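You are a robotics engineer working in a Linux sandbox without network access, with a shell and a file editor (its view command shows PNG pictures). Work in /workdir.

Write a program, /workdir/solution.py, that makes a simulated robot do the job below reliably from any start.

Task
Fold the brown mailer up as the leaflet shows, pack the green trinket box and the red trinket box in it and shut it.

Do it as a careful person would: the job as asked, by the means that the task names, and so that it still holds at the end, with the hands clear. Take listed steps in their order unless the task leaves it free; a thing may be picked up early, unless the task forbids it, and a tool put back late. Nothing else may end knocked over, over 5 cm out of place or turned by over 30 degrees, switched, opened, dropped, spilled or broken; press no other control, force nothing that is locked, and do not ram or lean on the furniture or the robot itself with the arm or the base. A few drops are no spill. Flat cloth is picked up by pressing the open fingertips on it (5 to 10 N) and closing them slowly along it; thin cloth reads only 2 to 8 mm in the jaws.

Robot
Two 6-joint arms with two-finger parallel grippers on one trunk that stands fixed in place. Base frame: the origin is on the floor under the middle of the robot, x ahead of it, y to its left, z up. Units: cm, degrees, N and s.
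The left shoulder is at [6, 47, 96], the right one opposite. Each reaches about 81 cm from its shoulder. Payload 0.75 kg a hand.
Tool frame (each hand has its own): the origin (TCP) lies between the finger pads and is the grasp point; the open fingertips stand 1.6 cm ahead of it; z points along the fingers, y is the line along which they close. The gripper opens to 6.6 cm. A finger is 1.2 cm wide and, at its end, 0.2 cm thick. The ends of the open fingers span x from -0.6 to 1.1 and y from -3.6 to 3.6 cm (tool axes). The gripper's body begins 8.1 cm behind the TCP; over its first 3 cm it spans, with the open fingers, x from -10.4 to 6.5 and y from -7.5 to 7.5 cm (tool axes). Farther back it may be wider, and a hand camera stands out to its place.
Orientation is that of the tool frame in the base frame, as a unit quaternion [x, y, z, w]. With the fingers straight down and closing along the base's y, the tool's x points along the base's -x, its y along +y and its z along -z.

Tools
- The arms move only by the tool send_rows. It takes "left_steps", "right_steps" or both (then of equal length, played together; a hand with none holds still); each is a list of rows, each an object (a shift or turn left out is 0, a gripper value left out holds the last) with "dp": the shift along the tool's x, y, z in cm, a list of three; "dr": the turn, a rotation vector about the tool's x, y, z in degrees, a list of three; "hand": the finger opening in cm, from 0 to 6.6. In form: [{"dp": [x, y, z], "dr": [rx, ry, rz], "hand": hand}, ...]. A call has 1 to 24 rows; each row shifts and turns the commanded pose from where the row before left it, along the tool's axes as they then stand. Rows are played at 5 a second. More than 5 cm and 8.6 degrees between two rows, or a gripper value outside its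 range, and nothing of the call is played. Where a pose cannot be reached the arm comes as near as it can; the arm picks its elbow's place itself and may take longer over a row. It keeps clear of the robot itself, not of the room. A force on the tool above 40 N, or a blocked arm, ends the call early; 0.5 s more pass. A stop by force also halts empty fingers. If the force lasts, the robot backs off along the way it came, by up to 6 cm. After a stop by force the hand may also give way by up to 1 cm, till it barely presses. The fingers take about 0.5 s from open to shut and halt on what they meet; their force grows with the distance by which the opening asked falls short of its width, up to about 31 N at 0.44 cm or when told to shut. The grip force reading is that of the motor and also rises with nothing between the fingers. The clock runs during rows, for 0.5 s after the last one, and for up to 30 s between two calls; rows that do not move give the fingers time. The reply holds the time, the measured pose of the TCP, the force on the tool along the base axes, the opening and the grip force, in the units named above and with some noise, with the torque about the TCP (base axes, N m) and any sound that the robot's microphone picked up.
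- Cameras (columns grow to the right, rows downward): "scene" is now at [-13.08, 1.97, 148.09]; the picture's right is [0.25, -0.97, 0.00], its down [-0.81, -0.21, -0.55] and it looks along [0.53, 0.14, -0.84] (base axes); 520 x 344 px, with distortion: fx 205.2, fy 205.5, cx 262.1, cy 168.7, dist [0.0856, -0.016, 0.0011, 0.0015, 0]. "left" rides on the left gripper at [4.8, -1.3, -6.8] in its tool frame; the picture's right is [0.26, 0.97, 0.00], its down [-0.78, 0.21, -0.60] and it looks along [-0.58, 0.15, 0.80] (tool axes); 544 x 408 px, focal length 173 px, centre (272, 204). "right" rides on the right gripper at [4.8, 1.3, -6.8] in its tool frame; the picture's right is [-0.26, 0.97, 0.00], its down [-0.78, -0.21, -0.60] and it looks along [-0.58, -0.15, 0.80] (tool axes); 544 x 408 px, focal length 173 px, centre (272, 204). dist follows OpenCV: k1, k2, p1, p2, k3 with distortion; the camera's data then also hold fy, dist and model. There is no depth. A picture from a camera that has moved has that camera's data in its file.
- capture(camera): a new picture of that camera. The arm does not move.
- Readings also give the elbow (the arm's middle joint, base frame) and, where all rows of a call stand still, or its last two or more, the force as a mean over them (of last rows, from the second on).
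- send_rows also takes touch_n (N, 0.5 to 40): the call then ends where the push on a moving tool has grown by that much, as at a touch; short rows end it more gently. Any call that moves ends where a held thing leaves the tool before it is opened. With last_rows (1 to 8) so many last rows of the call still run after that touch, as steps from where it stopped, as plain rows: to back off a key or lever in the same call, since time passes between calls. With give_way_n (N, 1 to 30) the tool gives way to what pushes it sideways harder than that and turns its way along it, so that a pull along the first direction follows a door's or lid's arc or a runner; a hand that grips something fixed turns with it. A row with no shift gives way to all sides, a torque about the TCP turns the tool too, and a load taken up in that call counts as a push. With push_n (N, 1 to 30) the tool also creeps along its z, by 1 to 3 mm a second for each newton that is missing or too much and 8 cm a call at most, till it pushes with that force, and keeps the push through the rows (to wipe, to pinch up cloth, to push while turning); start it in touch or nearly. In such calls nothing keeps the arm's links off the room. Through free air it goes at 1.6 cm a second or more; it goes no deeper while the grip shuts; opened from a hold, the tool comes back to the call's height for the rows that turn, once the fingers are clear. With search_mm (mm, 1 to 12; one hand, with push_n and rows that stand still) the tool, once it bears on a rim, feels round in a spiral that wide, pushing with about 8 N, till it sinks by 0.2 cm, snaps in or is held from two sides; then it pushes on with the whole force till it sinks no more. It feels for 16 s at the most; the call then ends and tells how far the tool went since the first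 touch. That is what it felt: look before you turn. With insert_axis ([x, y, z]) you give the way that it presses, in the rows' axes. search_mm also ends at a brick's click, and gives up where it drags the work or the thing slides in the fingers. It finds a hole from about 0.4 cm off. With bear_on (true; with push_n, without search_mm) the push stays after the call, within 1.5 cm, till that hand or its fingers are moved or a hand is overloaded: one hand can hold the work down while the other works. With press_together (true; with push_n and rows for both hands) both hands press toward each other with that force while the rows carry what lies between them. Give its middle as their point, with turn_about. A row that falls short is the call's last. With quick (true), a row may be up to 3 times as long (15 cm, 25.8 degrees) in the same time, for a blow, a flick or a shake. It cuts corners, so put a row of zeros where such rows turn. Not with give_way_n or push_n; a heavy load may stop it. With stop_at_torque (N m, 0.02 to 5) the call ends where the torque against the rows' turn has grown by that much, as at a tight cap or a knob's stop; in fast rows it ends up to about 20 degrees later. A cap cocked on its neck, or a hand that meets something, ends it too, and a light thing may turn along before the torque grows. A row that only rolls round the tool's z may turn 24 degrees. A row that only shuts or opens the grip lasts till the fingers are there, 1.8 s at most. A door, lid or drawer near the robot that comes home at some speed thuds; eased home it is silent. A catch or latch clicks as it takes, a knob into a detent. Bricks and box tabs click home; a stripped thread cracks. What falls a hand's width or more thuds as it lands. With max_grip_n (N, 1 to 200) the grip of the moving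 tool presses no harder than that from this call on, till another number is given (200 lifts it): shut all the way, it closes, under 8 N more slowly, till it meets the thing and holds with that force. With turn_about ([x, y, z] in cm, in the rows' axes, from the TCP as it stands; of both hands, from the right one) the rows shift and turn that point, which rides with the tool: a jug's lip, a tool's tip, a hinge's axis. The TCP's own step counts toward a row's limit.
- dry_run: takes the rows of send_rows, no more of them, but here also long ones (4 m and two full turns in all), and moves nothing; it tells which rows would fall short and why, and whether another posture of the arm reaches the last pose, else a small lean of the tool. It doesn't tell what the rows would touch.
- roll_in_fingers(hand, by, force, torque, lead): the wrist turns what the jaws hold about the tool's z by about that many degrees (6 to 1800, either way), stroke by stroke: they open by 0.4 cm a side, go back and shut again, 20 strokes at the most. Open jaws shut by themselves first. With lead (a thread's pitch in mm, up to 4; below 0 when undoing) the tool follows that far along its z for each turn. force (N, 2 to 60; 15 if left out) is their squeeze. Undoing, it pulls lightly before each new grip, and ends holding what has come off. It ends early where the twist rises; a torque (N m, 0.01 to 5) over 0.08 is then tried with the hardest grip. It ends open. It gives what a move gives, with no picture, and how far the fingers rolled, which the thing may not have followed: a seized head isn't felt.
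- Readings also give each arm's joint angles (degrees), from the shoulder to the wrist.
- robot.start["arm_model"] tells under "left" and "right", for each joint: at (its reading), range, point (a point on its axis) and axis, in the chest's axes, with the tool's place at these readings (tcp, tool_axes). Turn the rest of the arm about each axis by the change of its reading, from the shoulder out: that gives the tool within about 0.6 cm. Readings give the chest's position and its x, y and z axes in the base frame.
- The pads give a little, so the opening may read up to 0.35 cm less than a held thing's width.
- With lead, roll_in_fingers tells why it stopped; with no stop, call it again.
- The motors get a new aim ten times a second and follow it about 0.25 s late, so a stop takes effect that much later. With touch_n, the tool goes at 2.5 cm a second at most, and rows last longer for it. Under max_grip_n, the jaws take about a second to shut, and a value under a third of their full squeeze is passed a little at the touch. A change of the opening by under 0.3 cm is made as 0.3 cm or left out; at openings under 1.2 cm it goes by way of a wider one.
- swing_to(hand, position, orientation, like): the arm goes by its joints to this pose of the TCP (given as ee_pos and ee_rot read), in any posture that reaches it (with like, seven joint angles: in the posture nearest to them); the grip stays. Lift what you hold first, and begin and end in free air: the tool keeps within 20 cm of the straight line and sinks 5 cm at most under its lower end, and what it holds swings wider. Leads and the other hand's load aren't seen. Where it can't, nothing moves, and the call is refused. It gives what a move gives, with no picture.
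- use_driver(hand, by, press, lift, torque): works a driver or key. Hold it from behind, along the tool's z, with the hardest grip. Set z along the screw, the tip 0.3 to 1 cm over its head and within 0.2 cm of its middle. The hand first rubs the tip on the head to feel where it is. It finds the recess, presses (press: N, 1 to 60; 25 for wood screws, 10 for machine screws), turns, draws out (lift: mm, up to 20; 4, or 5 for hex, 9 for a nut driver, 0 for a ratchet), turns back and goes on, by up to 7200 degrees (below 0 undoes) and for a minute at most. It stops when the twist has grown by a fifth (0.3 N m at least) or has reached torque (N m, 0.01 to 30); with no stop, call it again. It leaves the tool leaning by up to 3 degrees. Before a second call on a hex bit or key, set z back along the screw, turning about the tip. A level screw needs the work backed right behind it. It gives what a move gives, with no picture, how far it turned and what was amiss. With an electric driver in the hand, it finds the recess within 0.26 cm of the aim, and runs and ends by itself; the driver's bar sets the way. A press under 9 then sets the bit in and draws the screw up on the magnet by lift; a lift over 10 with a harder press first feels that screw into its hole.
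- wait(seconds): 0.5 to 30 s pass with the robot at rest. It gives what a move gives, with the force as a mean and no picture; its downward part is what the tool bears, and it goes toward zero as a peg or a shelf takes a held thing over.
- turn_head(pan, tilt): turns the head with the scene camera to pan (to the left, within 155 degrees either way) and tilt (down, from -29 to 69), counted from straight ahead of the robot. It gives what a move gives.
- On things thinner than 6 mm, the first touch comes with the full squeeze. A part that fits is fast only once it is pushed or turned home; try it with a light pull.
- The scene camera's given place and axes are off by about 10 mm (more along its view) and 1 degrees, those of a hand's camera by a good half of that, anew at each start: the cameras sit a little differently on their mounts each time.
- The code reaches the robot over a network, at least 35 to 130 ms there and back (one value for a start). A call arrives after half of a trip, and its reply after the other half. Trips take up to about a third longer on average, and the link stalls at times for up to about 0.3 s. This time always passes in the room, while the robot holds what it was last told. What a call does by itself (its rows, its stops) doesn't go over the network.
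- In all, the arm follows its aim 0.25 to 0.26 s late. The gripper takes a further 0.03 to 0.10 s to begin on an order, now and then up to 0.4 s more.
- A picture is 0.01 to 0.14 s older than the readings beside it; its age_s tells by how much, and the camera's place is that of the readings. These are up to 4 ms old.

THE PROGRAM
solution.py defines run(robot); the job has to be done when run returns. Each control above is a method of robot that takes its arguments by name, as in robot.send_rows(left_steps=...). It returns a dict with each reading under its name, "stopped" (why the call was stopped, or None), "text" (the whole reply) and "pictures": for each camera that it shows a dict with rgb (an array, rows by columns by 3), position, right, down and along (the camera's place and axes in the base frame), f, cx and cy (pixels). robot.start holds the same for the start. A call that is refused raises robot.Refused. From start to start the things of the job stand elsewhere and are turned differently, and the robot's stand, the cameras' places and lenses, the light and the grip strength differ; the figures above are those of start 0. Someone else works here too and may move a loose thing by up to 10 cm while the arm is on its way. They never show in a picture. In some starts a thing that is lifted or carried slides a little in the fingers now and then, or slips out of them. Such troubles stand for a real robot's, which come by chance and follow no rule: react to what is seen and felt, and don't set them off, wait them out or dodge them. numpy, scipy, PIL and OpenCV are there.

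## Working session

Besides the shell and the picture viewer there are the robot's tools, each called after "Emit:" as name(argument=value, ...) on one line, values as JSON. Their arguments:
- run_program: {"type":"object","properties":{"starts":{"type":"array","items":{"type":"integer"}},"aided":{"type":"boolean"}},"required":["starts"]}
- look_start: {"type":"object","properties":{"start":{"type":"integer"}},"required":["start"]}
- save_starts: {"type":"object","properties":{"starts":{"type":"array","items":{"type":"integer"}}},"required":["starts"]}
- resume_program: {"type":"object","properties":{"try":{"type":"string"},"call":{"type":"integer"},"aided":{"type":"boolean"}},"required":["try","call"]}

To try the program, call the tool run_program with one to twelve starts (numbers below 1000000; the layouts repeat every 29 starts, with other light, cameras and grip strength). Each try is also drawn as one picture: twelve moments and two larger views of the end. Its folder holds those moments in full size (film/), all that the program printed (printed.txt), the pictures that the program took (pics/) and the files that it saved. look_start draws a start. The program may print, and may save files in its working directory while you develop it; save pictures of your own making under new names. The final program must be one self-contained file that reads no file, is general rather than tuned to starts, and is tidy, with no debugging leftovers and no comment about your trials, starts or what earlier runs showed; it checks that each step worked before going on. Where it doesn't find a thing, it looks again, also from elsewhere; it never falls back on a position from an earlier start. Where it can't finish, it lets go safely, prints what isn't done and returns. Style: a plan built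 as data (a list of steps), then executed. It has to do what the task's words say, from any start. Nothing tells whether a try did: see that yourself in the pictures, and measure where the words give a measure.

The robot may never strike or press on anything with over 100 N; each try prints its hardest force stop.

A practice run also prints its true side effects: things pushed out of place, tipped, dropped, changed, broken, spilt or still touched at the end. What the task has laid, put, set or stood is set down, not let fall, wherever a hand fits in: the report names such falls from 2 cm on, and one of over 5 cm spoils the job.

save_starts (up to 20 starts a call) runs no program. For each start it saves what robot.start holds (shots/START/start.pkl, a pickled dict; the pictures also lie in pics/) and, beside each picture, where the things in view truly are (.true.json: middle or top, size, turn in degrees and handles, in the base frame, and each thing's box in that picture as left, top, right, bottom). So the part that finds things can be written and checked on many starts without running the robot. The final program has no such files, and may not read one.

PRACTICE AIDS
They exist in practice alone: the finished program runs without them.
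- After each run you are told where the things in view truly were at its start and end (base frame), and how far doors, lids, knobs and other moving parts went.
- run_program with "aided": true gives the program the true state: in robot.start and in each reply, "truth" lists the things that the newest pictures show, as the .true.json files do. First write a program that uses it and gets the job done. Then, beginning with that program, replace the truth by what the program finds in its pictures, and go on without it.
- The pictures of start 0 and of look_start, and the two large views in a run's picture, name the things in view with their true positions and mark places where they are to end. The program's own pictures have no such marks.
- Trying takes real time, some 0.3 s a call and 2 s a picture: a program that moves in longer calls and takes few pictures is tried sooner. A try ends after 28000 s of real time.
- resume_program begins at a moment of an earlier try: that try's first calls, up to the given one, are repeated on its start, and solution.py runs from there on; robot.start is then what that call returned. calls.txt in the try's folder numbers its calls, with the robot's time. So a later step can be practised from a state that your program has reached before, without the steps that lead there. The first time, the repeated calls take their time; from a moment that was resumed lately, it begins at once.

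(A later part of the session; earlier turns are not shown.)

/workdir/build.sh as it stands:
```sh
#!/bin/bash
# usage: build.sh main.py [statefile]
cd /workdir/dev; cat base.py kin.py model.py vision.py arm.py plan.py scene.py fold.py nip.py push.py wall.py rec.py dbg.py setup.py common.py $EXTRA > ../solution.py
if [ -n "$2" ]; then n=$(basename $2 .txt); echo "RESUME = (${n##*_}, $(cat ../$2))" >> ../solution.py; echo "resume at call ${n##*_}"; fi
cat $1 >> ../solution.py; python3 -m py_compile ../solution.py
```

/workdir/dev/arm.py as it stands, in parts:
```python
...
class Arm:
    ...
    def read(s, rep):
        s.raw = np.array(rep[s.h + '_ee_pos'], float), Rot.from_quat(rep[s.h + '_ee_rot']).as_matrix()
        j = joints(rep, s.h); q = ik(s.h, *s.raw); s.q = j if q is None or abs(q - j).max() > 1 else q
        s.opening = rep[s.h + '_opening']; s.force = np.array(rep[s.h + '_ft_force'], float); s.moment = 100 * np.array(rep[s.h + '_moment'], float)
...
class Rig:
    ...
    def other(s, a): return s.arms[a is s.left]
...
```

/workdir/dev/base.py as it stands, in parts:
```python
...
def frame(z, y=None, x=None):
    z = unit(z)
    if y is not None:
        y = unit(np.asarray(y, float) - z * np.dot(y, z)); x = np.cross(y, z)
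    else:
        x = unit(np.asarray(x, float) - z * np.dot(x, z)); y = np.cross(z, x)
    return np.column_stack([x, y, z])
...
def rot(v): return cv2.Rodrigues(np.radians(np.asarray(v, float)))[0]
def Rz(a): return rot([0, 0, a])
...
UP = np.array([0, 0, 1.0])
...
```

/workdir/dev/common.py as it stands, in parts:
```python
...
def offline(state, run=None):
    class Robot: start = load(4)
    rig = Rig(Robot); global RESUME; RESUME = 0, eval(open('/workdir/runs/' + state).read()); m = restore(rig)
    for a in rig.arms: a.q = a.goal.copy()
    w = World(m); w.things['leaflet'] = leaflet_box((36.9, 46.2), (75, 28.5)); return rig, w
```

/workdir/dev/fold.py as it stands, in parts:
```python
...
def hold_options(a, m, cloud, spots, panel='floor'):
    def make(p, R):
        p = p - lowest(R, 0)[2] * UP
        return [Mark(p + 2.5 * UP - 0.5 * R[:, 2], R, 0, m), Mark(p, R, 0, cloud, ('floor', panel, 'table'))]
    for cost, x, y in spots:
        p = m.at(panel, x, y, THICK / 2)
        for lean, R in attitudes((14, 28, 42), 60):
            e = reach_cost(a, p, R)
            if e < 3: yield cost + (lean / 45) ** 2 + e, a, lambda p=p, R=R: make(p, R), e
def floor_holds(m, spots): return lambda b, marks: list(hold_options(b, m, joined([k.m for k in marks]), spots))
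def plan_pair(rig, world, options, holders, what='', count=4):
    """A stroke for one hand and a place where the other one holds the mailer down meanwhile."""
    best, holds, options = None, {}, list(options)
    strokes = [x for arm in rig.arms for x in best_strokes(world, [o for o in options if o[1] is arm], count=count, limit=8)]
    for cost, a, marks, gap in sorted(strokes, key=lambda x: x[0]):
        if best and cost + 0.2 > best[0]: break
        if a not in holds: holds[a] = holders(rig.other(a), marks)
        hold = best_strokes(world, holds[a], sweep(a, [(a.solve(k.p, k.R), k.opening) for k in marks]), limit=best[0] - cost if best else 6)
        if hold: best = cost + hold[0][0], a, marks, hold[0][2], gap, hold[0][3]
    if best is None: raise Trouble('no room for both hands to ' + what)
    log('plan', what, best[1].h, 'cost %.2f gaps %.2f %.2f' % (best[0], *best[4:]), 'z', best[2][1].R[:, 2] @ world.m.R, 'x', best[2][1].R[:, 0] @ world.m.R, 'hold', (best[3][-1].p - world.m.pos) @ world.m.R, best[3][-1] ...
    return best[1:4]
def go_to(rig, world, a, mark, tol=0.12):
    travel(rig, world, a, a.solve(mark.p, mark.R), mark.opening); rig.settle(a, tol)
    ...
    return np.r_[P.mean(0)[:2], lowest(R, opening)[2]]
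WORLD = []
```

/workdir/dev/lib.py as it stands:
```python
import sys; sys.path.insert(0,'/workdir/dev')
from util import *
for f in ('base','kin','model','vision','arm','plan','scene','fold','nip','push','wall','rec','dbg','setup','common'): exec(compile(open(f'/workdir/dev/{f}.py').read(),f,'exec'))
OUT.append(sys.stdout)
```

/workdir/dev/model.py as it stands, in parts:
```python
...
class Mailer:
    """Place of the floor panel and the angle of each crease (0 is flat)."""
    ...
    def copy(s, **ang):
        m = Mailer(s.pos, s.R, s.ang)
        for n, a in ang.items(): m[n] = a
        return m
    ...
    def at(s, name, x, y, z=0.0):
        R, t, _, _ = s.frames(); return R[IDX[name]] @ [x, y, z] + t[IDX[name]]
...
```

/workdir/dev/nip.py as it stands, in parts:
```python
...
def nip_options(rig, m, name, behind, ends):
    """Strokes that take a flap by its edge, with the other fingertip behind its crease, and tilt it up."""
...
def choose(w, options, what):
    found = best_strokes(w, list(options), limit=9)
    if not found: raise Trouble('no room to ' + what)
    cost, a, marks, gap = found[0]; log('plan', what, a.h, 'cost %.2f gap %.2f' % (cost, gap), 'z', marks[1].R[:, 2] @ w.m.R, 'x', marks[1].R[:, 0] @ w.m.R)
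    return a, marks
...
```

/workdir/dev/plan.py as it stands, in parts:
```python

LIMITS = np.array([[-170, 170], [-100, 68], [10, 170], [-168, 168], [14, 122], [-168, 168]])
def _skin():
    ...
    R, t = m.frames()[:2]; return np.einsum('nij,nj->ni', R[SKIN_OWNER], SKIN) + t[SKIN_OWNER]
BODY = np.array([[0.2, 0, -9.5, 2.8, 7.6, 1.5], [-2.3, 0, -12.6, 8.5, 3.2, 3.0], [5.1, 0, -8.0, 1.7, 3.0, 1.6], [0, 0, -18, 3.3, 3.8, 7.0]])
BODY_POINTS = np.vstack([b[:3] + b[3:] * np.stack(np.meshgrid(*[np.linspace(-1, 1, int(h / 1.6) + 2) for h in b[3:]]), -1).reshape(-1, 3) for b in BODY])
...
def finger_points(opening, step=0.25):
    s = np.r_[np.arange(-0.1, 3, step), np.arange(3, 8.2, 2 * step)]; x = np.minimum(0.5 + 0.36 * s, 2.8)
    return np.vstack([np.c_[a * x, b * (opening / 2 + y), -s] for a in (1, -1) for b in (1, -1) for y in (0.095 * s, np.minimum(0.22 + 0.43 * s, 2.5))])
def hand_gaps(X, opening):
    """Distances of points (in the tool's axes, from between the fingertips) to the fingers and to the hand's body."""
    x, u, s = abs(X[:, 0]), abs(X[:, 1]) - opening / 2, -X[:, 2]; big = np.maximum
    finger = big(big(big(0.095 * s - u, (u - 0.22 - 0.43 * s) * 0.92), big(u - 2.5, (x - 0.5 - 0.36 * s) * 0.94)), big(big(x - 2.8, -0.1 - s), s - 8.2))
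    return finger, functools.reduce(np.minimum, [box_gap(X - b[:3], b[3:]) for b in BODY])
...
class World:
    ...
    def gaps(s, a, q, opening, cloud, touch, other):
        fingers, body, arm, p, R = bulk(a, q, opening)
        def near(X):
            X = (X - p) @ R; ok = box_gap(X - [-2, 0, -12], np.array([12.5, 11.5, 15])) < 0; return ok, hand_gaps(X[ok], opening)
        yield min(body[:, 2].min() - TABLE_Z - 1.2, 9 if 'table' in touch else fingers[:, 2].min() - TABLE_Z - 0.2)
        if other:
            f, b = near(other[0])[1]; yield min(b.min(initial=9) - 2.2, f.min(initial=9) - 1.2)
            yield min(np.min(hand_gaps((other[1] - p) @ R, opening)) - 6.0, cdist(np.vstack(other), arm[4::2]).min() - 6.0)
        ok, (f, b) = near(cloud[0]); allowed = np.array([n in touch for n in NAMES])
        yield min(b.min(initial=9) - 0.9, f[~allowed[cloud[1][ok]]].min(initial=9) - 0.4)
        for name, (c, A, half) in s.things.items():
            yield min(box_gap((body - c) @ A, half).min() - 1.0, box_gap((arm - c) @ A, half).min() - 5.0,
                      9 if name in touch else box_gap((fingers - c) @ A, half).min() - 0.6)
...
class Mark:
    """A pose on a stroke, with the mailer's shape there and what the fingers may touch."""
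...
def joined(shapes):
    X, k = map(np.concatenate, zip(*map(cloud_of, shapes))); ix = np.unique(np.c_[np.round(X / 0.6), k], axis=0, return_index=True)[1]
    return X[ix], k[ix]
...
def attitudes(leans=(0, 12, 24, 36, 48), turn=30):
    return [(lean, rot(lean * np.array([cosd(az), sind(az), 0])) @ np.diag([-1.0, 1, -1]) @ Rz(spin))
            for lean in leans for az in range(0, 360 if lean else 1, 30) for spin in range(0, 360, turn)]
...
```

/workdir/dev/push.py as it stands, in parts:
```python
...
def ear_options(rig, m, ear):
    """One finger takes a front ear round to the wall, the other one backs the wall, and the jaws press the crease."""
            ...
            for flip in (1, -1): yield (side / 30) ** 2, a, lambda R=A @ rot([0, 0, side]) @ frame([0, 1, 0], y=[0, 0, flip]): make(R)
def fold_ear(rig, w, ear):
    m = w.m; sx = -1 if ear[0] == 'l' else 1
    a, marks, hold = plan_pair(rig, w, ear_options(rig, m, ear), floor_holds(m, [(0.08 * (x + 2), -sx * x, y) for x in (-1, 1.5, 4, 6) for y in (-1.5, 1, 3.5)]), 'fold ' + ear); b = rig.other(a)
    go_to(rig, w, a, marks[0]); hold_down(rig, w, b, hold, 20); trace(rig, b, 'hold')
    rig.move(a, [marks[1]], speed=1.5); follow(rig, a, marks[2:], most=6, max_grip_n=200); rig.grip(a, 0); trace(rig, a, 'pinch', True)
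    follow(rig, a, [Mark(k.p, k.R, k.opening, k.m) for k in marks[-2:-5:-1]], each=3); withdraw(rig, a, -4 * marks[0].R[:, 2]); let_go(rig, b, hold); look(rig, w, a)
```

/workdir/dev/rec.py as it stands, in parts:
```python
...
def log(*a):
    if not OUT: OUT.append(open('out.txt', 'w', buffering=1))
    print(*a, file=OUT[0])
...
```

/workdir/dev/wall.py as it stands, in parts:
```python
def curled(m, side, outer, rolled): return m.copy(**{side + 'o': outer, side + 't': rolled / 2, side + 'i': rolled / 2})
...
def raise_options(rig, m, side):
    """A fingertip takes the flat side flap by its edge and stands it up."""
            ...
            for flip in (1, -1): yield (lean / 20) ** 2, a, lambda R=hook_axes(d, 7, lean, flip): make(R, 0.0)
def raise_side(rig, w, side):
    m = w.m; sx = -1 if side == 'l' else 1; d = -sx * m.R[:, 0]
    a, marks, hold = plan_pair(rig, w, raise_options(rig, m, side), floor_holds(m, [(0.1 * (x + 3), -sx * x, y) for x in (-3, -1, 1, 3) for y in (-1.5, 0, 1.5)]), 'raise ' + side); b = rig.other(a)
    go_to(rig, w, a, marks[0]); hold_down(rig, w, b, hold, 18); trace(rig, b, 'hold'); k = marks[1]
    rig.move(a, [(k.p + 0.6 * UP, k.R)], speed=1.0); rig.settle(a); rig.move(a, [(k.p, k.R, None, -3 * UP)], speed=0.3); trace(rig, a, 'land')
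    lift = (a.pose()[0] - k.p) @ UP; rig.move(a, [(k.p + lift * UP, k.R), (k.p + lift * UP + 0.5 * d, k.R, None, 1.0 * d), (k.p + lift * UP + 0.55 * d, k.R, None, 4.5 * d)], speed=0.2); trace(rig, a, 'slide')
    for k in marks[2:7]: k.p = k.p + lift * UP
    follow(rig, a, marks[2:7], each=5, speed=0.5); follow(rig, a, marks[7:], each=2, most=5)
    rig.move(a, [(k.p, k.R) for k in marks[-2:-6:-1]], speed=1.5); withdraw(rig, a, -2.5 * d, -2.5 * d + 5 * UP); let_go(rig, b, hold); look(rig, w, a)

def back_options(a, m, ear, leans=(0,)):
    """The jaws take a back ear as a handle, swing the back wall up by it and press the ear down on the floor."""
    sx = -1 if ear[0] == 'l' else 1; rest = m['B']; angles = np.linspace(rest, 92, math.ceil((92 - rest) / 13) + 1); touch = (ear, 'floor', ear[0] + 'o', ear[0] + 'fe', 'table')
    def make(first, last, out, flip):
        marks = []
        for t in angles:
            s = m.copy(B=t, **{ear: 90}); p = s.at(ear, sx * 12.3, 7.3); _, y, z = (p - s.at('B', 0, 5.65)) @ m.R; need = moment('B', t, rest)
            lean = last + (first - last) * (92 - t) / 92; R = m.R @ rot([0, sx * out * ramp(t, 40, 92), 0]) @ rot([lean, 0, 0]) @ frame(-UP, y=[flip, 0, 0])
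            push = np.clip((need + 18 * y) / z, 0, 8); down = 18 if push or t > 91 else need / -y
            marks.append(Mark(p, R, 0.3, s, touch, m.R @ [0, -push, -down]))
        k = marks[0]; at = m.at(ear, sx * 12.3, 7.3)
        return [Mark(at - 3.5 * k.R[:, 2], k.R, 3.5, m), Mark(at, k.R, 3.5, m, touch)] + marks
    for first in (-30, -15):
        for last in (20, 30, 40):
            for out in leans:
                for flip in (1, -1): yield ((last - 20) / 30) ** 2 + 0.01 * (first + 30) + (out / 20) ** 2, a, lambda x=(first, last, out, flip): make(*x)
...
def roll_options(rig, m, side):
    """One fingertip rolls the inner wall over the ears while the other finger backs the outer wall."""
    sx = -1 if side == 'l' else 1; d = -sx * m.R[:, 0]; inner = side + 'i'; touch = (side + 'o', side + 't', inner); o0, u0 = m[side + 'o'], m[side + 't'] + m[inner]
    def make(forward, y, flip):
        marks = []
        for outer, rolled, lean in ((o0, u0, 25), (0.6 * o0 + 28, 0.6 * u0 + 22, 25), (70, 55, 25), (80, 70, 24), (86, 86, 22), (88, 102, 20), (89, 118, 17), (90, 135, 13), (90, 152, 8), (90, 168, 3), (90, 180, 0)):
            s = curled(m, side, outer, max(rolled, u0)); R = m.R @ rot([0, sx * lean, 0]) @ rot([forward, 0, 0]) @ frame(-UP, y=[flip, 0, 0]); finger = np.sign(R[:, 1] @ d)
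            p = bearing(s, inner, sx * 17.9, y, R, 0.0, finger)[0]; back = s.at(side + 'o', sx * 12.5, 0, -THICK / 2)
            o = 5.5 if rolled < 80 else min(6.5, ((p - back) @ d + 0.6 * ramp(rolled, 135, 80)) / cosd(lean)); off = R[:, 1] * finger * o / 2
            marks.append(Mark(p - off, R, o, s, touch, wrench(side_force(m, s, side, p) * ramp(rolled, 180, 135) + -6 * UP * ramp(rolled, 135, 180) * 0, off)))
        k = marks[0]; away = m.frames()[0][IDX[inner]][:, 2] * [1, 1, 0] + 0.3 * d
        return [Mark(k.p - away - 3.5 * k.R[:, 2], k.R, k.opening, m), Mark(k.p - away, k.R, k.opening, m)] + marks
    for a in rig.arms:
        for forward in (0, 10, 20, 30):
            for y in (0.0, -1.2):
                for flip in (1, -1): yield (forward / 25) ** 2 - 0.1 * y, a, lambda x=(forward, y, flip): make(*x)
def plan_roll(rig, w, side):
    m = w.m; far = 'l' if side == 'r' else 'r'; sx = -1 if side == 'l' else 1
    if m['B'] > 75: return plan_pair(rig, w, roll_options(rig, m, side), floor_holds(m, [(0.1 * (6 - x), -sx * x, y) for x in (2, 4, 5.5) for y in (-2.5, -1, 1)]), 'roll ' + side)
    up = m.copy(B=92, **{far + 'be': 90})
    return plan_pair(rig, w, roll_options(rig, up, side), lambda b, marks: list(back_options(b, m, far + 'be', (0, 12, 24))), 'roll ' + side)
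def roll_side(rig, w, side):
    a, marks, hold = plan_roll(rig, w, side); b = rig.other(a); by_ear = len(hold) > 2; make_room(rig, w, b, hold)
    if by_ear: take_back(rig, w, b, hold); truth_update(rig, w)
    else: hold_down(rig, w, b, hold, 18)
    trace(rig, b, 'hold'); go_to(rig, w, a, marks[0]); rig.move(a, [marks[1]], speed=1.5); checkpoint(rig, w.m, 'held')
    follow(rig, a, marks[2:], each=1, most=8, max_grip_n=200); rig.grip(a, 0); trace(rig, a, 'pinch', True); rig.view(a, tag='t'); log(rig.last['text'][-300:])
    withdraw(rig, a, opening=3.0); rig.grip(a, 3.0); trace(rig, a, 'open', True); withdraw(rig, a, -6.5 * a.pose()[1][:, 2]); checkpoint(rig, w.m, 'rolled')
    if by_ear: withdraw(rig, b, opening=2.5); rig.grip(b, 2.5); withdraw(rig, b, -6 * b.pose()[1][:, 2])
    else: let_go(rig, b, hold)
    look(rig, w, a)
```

View /workdir/view/a.png

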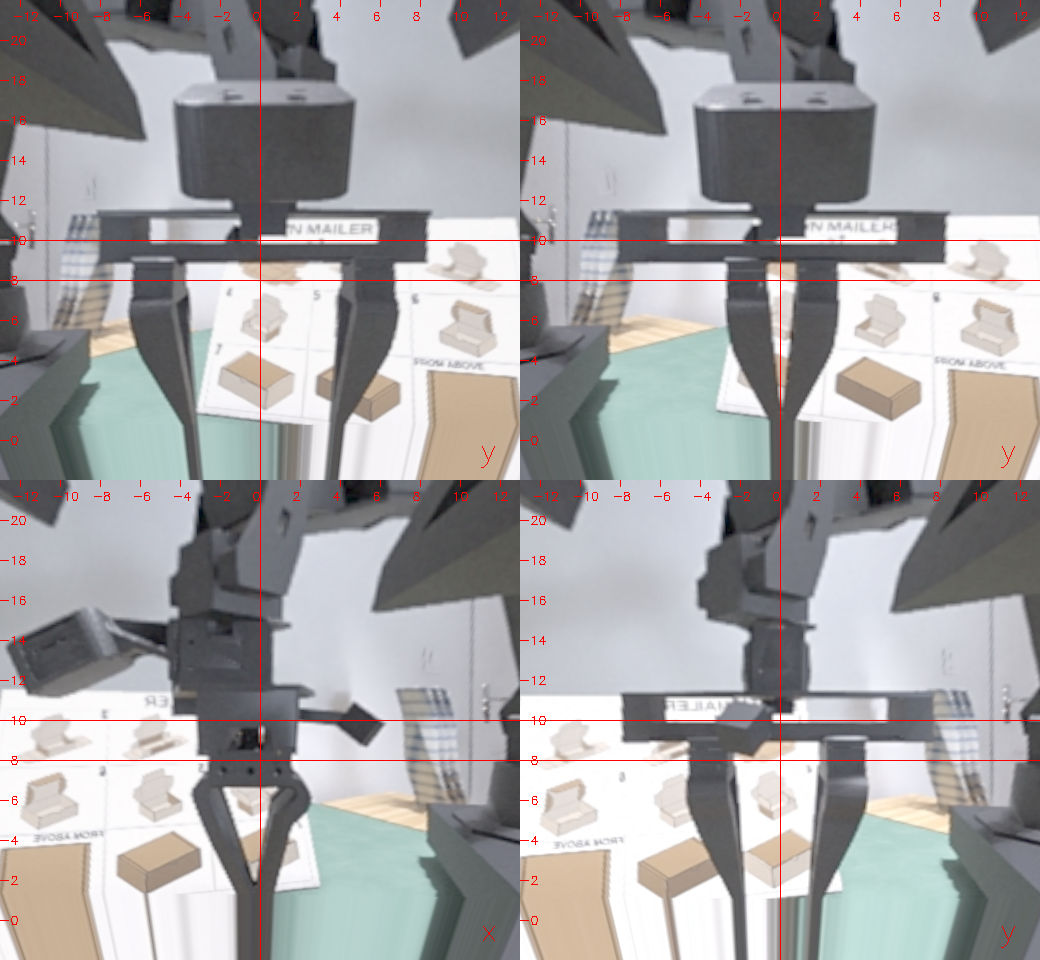

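```bash
cd /workdir/dev; python3 - <<'EOF'
s=open('plan.py').read()
s=s.replace("BODY = np.array([[0.2, 0, -9.5, 2.8, 7.6, 1.5], [-2.3, 0, -12.6, 8.5, 3.2, 3.0], [5.1, 0, -8.0, 1.7, 3.0, 1.6], [0, 0, -18, 3.3, 3.8, 7.0]])",
"BODY = np.array([[-0.5, 0, -10.35, 1.8, 7.5, 1.1], [-5.3, 0, -13.1, 5.9, 2.3, 2.2], [3.4, 0, -9.9, 2.6, 2.4, 1.0], [-1, 0, -20, 3.4, 3.8, 5.0]])")
s=s.replace("""np.arange(3, 8.2, 2 * step)]; x = np.minimum(0.5 + 0.36 * s, 2.8)
    return np.vstack([np.c_[a * x, b * (opening / 2 + y), -s] for a in (1, -1) for b""","""np.arange(3, 7.6, 2 * step)]
    return np.vstack([np.c_[x, b * (opening / 2 + y), -s] for x in (np.minimum(0.5 + 0.26 * s, 2.2), -np.minimum(0.5 + 0.4 * s, 3.0)) for b""")
s=s.replace("""    x, u, s = abs(X[:, 0]), abs(X[:, 1]) - opening / 2, -X[:, 2]; big = np.maximum
""","""    u, s, big = abs(X[:, 1]) - opening / 2, -X[:, 2], np.maximum; t = np.minimum(s, 6.3); x = abs(X[:, 0] + 0.07 * t) - 0.5 - 0.33 * t
""").replace("big(u - 2.5, (x - 0.5 - 0.36 * s) * 0.94)), big(big(x - 2.8, -0.1 - s), s - 8.2))","big(u - 2.5, x * 0.95)), big(-0.1 - s, s - 9.3))")
s=s.replace("b.min(initial=9) - 2.2, f.min(initial=9) - 1.2)","b.min(initial=9) - 1.7, f.min(initial=9) - 1.0)").replace("min(b.min(initial=9) - 0.9, f[~","min(b.min(initial=9) - 0.7, f[~").replace("[14, 122]","[12, 122]")
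open('plan.py','w').write(s)
s=open('fold.py').read()
s=s.replace("attitudes((14, 28, 42), 60)","attitudes((0, 14, 28, 42), 45)")
s=s.replace('''def plan_pair(''','''def wall_holds(a, m, cloud, spots):
    """The jaws take the front wall from above and press it down."""
    up = m.copy(F=max(m['F'], 88))
    def make(x, R): return [Mark(m.at('F', x, -9.0) - 4 * R[:, 2], R, 2.6, m), Mark(m.at('F', x, -9.0), R, 2.6, m, ('F',)), Mark(up.at('F', x, -9.0), R, 0.3, cloud, ('F',))]
    for cost, x in spots:
        for side in (0, 15, -15, 30, -30, 42, -42):
            for out in (0, 10):
                for flip in (1, -1): yield cost + (side / 40) ** 2 + out / 30, a, lambda x=x, R=m.R @ rot([out, 0, 0]) @ rot([0, side, 0]) @ frame(-UP, y=[0, flip, 0]): make(x, R)
def plan_pair(''')
s=s.replace("def floor_holds(m, spots): return lambda b, marks: list(hold_options(b, m, joined([k.m for k in marks]), spots))\n","")
s=s.replace('''def plan_pair(''','''def holds_for(m, floor=(), wall=()):
    def options(b, marks):
        cloud = joined([k.m for k in marks]); return list(hold_options(b, m, cloud, floor)) + list(wall_holds(b, m, cloud, wall))
    return options
def plan_pair(''')
s=s.replace("return best[1:4]","return (*best[1:4], best[0])").replace("    log('plan', what","    QUIET or log('plan', what").replace("WORLD = []","WORLD = []; QUIET = []")
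open('fold.py','w').write(s)
s=open('wall.py').read()
s=s.replace("((o0, u0, 25), (0.6 * o0 + 28, 0.6 * u0 + 22, 25), (70, 55, 25), (80, 70, 24), (86, 86, 22), (88, 102, 20), (89, 118, 17), (90, 135, 13), (90, 152, 8), (90, 168, 3), (90, 180, 0))",
"((o0, u0, 1), (0.6 * o0 + 28, 0.6 * u0 + 22, 1), (70, 55, 1), (80, 70, 1), (86, 86, 1), (88, 102, 1), (89, 118, 1), (90, 135, 0.8), (90, 152, 0.5), (90, 168, 0.2), (90, 180, 0))")
s=s.replace("def make(forward, y, flip):","def make(out, forward, y, flip):").replace("            s = curled(m, side, outer, max(rolled, u0)); R","            lean *= out; s = curled(m, side, outer, max(rolled, u0)); R")
s=s.replace("""        for forward in (0, 10, 20, 30):
            for y in (0.0, -1.2):
                for flip in (1, -1): yield (forward / 25) ** 2 - 0.1 * y, a, lambda x=(forward, y, flip): make(*x)""","""        for out in (12, 20):
            for forward in (0, 8, 16, 24, 32):
                for y in (0.0, -1.5):
                    for flip in (1, -1): yield (forward / 28) ** 2 - 0.1 * y + (20 - out) / 25, a, lambda x=(out, forward, y, flip): make(*x)""")
s=s.replace("floor_holds(m, [(0.1 * (6 - x), -sx * x, y) for x in (2, 4, 5.5) for y in (-2.5, -1, 1)])","holds_for(m, [(0.1 * (6 - x), -sx * x, y) for x in (2, 4) for y in (-2, 1)], [(0.1 * x, -sx * x) for x in (2.2, 4.5)])")
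s=s.replace("""def raise_side(rig, w, side):
    m = w.m; sx = -1 if side == 'l' else 1; d = -sx * m.R[:, 0]
    a, marks, hold = plan_pair(rig, w, raise_options(rig, m, side), floor_holds(m, [(0.1 * (x + 3), -sx * x, y) for x in (-3, -1, 1, 3) for y in (-1.5, 0, 1.5)]), 'raise ' + side); b""","""def plan_raise(rig, w, side):
    m = w.m; sx = -1 if side == 'l' else 1
    return plan_pair(rig, w, raise_options(rig, m, side), holds_for(m, [(0.1 * (x + 3), -sx * x, y) for x in (-1, 1, 3) for y in (-1.5, 0.5)], [(0.6 + 0.1 * x, -sx * x) for x in (2.2, 4)]), 'raise ' + side)
def raise_side(rig, w, side):
    m = w.m; d = m.R[:, 0] * (1 if side == 'l' else -1); a, marks, hold, _ = plan_raise(rig, w, side); b""")
s=s.replace("a, marks, hold = plan_roll(rig, w, side); b = rig.other(a); by_ear = len(hold) > 2","a, marks, hold, _ = plan_roll(rig, w, side); b = rig.other(a); by_ear = len(hold) > 3")
s=s.replace("for last in (20, 30, 40):","for last in (10, 20, 30, 40):")
open('wall.py','w').write(s)
s=open('push.py').read()
i=s.index('def fold_ear'); j=s.index('    go_to(rig, w, a, marks[0]); hold_down')
s=s[:i]+'''def plan_ear(rig, w, ear):
    m = w.m; sx = -1 if ear[0] == 'l' else 1
    return plan_pair(rig, w, ear_options(rig, m, ear), holds_for(m, [(0.5 + 0.08 * x, -sx * x, y) for x in (2, 5) for y in (-2, 1)], [(0.1 * x, -sx * x) for x in (2.2, 4.2, 6)]), 'fold ' + ear)
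def fold_ear(rig, w, ear):
    a, marks, hold, _ = plan_ear(rig, w, ear); b = rig.other(a)
'''+s[j:]
open('push.py','w').write(s)
s=open('nip.py').read()
s=s.replace("cost, a, marks, gap = found[0]; log(","cost, a, marks, gap = found[0]; choose.cost = cost; QUIET or log(")
open('nip.py','w').write(s)
EOF
cat > /tmp/map.py <<'EOF'
exec(open('/workdir/dev/lib.py').read())
rig,w=offline('019_start4/state_F_165.txt'); m0=w.m; QUIET.append(1); del w.things['leaflet']
def one(f): 
    def g(): f(); return choose.cost
    return g
S1=dict(F=82,lfe=-15,rfe=-15); S2=dict(S1,lbe=85,rbe=85,B=46); S3=dict(S2,lfe=93,rfe=93); S4=dict(S3,B=88,F=88)
ops={'nipF':({'F':28},one(lambda:choose(w,nip_options(rig,w.m,'F',1.2,[(2.5,125),(.3,150)]),''))),
 'lbe':(dict(S1,lbe=28),one(lambda:choose(w,nip_options(rig,w.m,'lbe',1.2,[(2.5,125),(.3,150)]),''))),
 'rbe':(dict(S1,rbe=28),one(lambda:choose(w,nip_options(rig,w.m,'rbe',1.2,[(2.5,125),(.3,150)]),''))),
 'B':(dict(S2,B=0),one(lambda:choose(w,[o for a in rig.arms for ear in ('lbe', 'rbe') for o in back_options(a, w.m, ear)],''))),
 'lfe':(S2,lambda:plan_ear(rig,w,'lfe')[3]),'rfe':(S2,lambda:plan_ear(rig,w,'rfe')[3]),
 'upl':(S3,lambda:plan_raise(rig,w,'l')[3]),'upr':(S3,lambda:plan_raise(rig,w,'r')[3]),
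 'roll1l':(dict(S3,lo=40,lt=10,li=10),lambda:plan_roll(rig,w,'l')[3]),'roll1r':(dict(S3,ro=40,rt=10,ri=10),lambda:plan_roll(rig,w,'r')[3]),
 'up2l':(dict(S4,ro=90,rt=90,ri=90),lambda:plan_raise(rig,w,'l')[3]),'up2r':(dict(S4,lo=90,lt=90,li=90),lambda:plan_raise(rig,w,'r')[3]),
 'roll2l':(dict(S4,ro=90,rt=90,ri=90,lo=40,lt=10,li=10),lambda:plan_roll(rig,w,'l')[3]),'roll2r':(dict(S4,lo=90,lt=90,li=90,ro=40,rt=10,ri=10),lambda:plan_roll(rig,w,'r')[3])}
names=sys.argv[2].split(',') if len(sys.argv)>2 else list(ops)
print(' '*14,' '.join('%6s'%n for n in names))
for x,y,yaw in eval(sys.argv[1]):
    out=[]
    for n in names:
        st,f=ops[n]; w.m=Mailer([x,y,74.14],Rz(yaw)).copy(**st)
        try: out.append('%6.1f'%f())
        except Trouble: out.append('     -')
    print('%4d %4d %4d'%(x,y,yaw),' '.join(out),flush=True)
EOF
time python3 /tmp/map.py "[(33,13,-60),(33,10,-45),(34,8,-80),(35,3,-85),(38,4,-85),(38,8,-70),(35,5,-100),(41,2,-90)]"
```

```text
                 nipF    lbe    rbe      B    lfe    rfe    upl    upr roll1l roll1r   up2l   up2r roll2l roll2r
  33   13  -60      -      -      -    0.1      -    1.8    3.0    4.0      -      -      -      -      -      -
  33   10  -45      -      -      -    0.1      -    2.2      -    3.8      -      -      -      -      -      -
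  34    8  -80      -      -      -    1.6      -    3.2    1.3    1.9    7.2    6.5    7.7      -    6.1    7.8
  35    3  -85      -      -      -    1.2    3.3    3.1    1.3    1.4    6.6    6.4    6.7    4.6    6.1    6.5
  38    4  -85      -      -      -    0.3    3.0    1.5    1.3    1.3    6.4    6.6    4.5    4.1    6.1    6.3
  38    8  -70      -      -      -    1.0    4.4    1.7    1.3    2.8    8.2    6.5    6.5      -    6.0    7.6
  35    5 -100      -      -      -    1.4    2.7    4.1    1.7    1.3      -    8.9    5.4    6.0      -    5.6
  41    2  -90      -      -      -      -    2.0    1.6    1.3    1.3    6.3    6.3    3.9    3.5    6.2    5.9
real	1m19.717s
user	1m19.767s
sys	0m0.108s
```

```bash
cd /workdir && ls dev runs && wc -l dev/*.py
```

```text
dev:
arm.py
base.py
cal.pkl
common.py
dbg.py
e1.py
e10.py
e11.py
e12.py
e13.py
e14.py
e2.py
e3.py
e4.py
e5.py
e6.py
e7.py
e8.py
e9.py
fitfinger.py
fold.py
kin.py
lib.py
model.py
mont.py
mounts.pkl
nip.py
outline.py
plan.py
push.py
rec.py
scene.py
setup.py
t1.py
t2.py
t3.py
t4.py
t5.py
t6.py
t7.py
t8.py
t9.py
util.py
vision.py
wall.py

runs:
003_start10
004_start4
005_start4
006_start0
006_start21
006_start4
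006_start7
007_start4
008_start4
009_start4
010_start4
011_start4
012_start4
013_start4
014_start4
015_start4
016_start4
017_start4
018_start4
019_start4
020_start4
021_start4
   195 dev/arm.py
    28 dev/base.py
    14 dev/common.py
    67 dev/dbg.py
    23 dev/e1.py
    37 dev/e10.py
    29 dev/e11.py
    17 dev/e12.py
     9 dev/e13.py
     7 dev/e14.py
    16 dev/e2.py
    28 dev/e3.py
    29 dev/e4.py
     7 dev/e5.py
    30 dev/e6.py
    33 dev/e7.py
    29 dev/e8.py
    36 dev/e9.py
    79 dev/fitfinger.py
    54 dev/fold.py
    25 dev/kin.py
     4 dev/lib.py
    77 dev/model.py
    15 dev/mont.py
    79 dev/nip.py
    46 dev/outline.py
   130 dev/plan.py
    65 dev/push.py
    28 dev/rec.py
    23 dev/scene.py
    41 dev/setup.py
    15 dev/t1.py
    22 dev/t2.py
    24 dev/t3.py
    13 dev/t4.py
    10 dev/t5.py
     7 dev/t6.py
    11 dev/t7.py
    18 dev/t8.py
    31 dev/t9.py
    40 dev/util.py
    96 dev/vision.py
    91 dev/wall.py
  1678 total
```

```bash
cd /workdir/dev && cat build.sh base.py kin.py model.py
```

```text
import functools
import math
import numpy as np
import cv2
from scipy.spatial.distance import cdist
from scipy.spatial.transform import Rotation as Rot

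def unit(v):
    v = np.asarray(v, float); return v / np.linalg.norm(v)
def frame(z, y=None, x=None):
    z = unit(z)
    if y is not None:
        y = unit(np.asarray(y, float) - z * np.dot(y, z)); x = np.cross(y, z)
    else:
        x = unit(np.asarray(x, float) - z * np.dot(x, z)); y = np.cross(z, x)
    return np.column_stack([x, y, z])
def rv(R): return np.degrees(cv2.Rodrigues(np.ascontiguousarray(R))[0].ravel()) if 0 < np.trace(R) < 2.999 else Rot.from_matrix(R).as_rotvec(degrees=True)
def rot(v): return cv2.Rodrigues(np.radians(np.asarray(v, float)))[0]
def Rz(a): return rot([0, 0, a])
def ortho(M):
    u, _, vt = np.linalg.svd(M); return u @ vt
def sind(a): return math.sin(math.radians(a))
def cosd(a): return math.cos(math.radians(a))
UP = np.array([0, 0, 1.0])
CAM_R = {'left': ortho(np.array([[0.26, 0.97, 0], [-0.78, 0.21, -0.6], [-0.58, 0.15, 0.8]]).T),
         'right': ortho(np.array([[-0.26, 0.97, 0], [-0.78, -0.21, -0.6], [-0.58, -0.15, 0.8]]).T)}
CAM_P = {'left': np.array([4.8, -1.3, -6.8]), 'right': np.array([4.8, 1.3, -6.8])}
SH = {'left': np.array([6, 47, 96.]), 'right': np.array([6, -47, 96.])}

SIGN = {'left': -1.0, 'right': 1.0}
R_TOOL = np.array([[0, 0, 1.], [0, 1, 0], [-1, 0, 0]])
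UPPER, BEND, FORE, HAND = 30.594, 11.31, 30.0, 19.97
def _r(ax, a):
    c, s = math.cos(math.radians(a)), math.sin(math.radians(a))
    if ax == 0: return np.array([[1, 0, 0], [0, c, -s], [0, s, c]])
    if ax == 1: return np.array([[c, 0, s], [0, 1, 0], [-s, 0, c]])
    return np.array([[c, -s, 0], [s, c, 0], [0, 0, 1]])
def chain(h, q):
    s = SIGN[h]; A = _r(2, s * q[0]); B = A @ _r(1, q[1] + BEND); C = A @ _r(1, q[1] + q[2] - 90)
    D = C @ _r(0, s * q[3]); E = D @ _r(1, q[4]); F = E @ _r(0, s * q[5])
    el = SH[h] + UPPER * B[:, 2]; wr = el + FORE * C[:, 0]; p = wr + HAND * E[:, 0]
    axes = np.array([s * A[:, 2], A[:, 1], A[:, 1], s * C[:, 0], D[:, 1], s * E[:, 0]])
    return p, F @ R_TOOL, axes, np.array([SH[h], SH[h], el, wr, wr, wr])
def ik(h, p, R):
    s = SIGN[h]; w = np.asarray(p) - HAND * R[:, 2] - SH[h]; r = math.hypot(w[0], w[1]); d = math.hypot(r, w[2])
    c = (d * d - UPPER ** 2 - FORE ** 2) / (2 * UPPER * FORE)
    if abs(c) > 1: return None
    e = math.acos(c); a = math.atan2(r, w[2]) - math.atan2(FORE * math.sin(e), UPPER + FORE * math.cos(e))
    head = math.degrees(math.atan2(w[1], w[0])); q1 = math.degrees(a) - BEND; q2 = math.degrees(e) + BEND
    W = (_r(2, head) @ _r(1, q1 + q2 - 90)).T @ R @ R_TOOL.T
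    return np.array([s * head, q1, q2, s * math.degrees(math.atan2(W[1, 0], -W[2, 0])), math.degrees(math.acos(max(-1, min(1, W[0, 0])))), s * math.degrees(math.atan2(W[0, 1], W[0, 2]))])
def joints(rep, h):
    j = rep[h + '_joint angles']; return np.array(j[:2] + j[3:], float)

TABLE_Z, THICK = 74.0, 0.28
def _arc(cx, cy, r, a0, a1, n):
    return [(cx + r * math.cos(a), cy + r * math.sin(a)) for a in np.radians(np.linspace(a0, a1, n))]
def _sym(half):
    return half + [(-x, y) for x, y in half[::-1]]
def _panels():
    P = {'floor': (None, None, None, _sym([(8.33, -5.65), (8.33, 5.65)])),
         'F': ('floor', (0, -5.65), (-1, 0), _sym(_arc(0, -10.97, 1.0, 80, 0, 4) + [(8.05, -10.97), (8.05, -5.65)])),
         'B': ('floor', (0, 5.65), (1, 0), _sym([(8.05, 5.65), (8.05, 10.94)])),
         'L': ('B', (0, 10.94), (1, 0), _sym([(7.22, 10.94), (7.22, 21.91)])),
         'T': ('L', (0, 21.91), (1, 0), _sym([(6.72, 21.91)] + _arc(4.85, 24.83, 1.87, 0, 90, 5)))}
    ear = [(8.0, 5.98), (12.9, 5.98), (13.35, 6.4), (13.35, 9.2), (10.8, 10.6), (8.0, 10.75)]
    tab = [(19.57, 1.9), (19.9, 2.05), (19.9, 3.8), (19.57, 3.95), (19.57, 5.08), (14.3, 5.35)]
    for side, s in (('l', -1), ('r', 1)):
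        for name, parent, x, poly in (
                ('fe', 'F', 8.0, [(x, -y) for x, y in ear[::-1]]), ('be', 'B', 8.0, ear),
                ('o', 'floor', 8.33, [(8.33, -5.65), (9.0, -5.8), (13.63, -5.8), (13.63, 5.8), (9.0, 5.8), (8.33, 5.65)]),
                ('t', side + 'o', 13.63, [(13.63, -5.35), (14.3, -5.35), (14.3, 5.35), (13.63, 5.35)]),
                ('i', side + 't', 14.3, [(x, -y) for x, y in tab[::-1]] + tab),
                ('w', 'L', 7.2, [(7.2, 11.2), (8.3, 11.65), (9.5, 12.6), (10.5, 14.0), (11.6, 15.9), (11.6, 19.85), (7.2, 21.3)])):
            P[side + name] = (parent, (s * x, 0), (0, -s), [(s * u, v) for u, v in poly][::s])
    return P
PANELS = _panels()
NAMES = list(PANELS)
IDX = {n: i for i, n in enumerate(NAMES)}
SLOTS = [[(sx * x, sy * y) for x, y in ((7.47, 1.8), (7.47, 4.2), (7.95, 4.2), (7.95, 1.8))][::sx * sy] for sx in (1, -1) for sy in (1, -1)]
LINEAGE = np.zeros((len(NAMES), len(NAMES)), bool)
for _n in NAMES[1:]:
    LINEAGE[IDX[_n]] = LINEAGE[IDX[PANELS[_n][0]]]; LINEAGE[IDX[_n], IDX[_n]] = True
def _rim(step=0.45):
    pts, out, owner = [], [], []
    for k, poly in [(IDX[n], PANELS[n][3]) for n in NAMES] + [(0, s) for s in SLOTS]:
        for a, b in zip(np.array(poly), np.roll(poly, -1, 0)):
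            L = np.linalg.norm(b - a); n = int(L / step)
            for i in range(n if L > 0.5 else 0):
                pts.append(a + (b - a) * (i + 0.5) / n); out.append([(b - a)[1] / L, -(b - a)[0] / L]); owner.append(k)
    pts, out, n = np.array(pts), np.array(out), len(pts)
    face = np.repeat([1.0, -1.0], n)
    return np.c_[np.tile(pts, (2, 1)), face * THICK / 2], np.c_[np.tile(out, (2, 1)), 0 * face], face, np.tile(owner, 2)
RIM, RIM_OUT, RIM_FACE, RIM_OWNER = _rim()
LABELS = np.full((840, 840), -1, np.int16)
for _k, _poly in [(IDX[n], PANELS[n][3]) for n in NAMES] + [(-1, s) for s in SLOTS]:
    cv2.fillPoly(LABELS, [np.round((np.array(_poly) + [21, 13]) * 20 * 16).astype(np.int32)], _k, shift=4)

class Mailer:
    """Place of the floor panel and the angle of each crease (0 is flat)."""
    def __init__(s, pos, R, ang=None):
        s.pos = np.array(pos, float); s.R = np.array(R, float); s.ang = np.zeros(len(NAMES)) if ang is None else np.array(ang, float)
    def copy(s, **ang):
        m = Mailer(s.pos, s.R, s.ang)
        for n, a in ang.items(): m[n] = a
        return m
    def __getitem__(s, n): return s.ang[IDX[n]]
    def __setitem__(s, n, a): s.ang[IDX[n]] = a
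    @property
    def yaw(s): return math.degrees(math.atan2(s.R[1, 0], s.R[0, 0]))
    def frames(s):
        n = len(NAMES); R = np.zeros((n, 3, 3)); t = np.zeros((n, 3)); ax = np.zeros((n, 3)); pv = np.zeros((n, 3))
        R[0], t[0] = s.R, s.pos
        for k in range(1, n):
            parent, p, a, _ = PANELS[NAMES[k]]; j = IDX[parent]; p = np.array([*p, 0.0]); a = np.array([*a, 0.0])
            R[k] = R[j] @ (_r(0, a[0] * s.ang[k]) if a[0] else _r(1, a[1] * s.ang[k]))
            pv[k] = R[j] @ p + t[j]; t[k] = pv[k] - R[k] @ p; ax[k] = R[j] @ a
        return R, t, ax, pv
    def at(s, name, x, y, z=0.0):
        R, t, _, _ = s.frames(); return R[IDX[name]] @ [x, y, z] + t[IDX[name]]
    def __str__(s):
        return ' '.join('%s=%.0f' % (n, s[n]) for n in NAMES[1:] if abs(s[n]) > 1.5) + ' | %s %.1f' % (s.pos, s.yaw)

def cast(frames, eye, rays):
    """Depth and number of the first panel that each ray meets."""
    R, t = frames[:2]; o = np.einsum('kji,kj->ki', R, eye - t); d = np.einsum('kji,nj->kni', R, rays)
    z = -o[:, None, 2] / np.where(abs(d[..., 2]) < 1e-9, 1e-9, d[..., 2])
    u = np.clip((o[:, None, :2] + d[..., :2] * z[..., None] + [21, 13]) * 20 + 0.5, 0, 839).astype(int)
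    z = np.where((LABELS[u[..., 1], u[..., 0]] == np.arange(len(R))[:, None]) & (z > 0), z, np.inf)
    return z.min(0), z.argmin(0)cat: build.sh: No such file or directory
```

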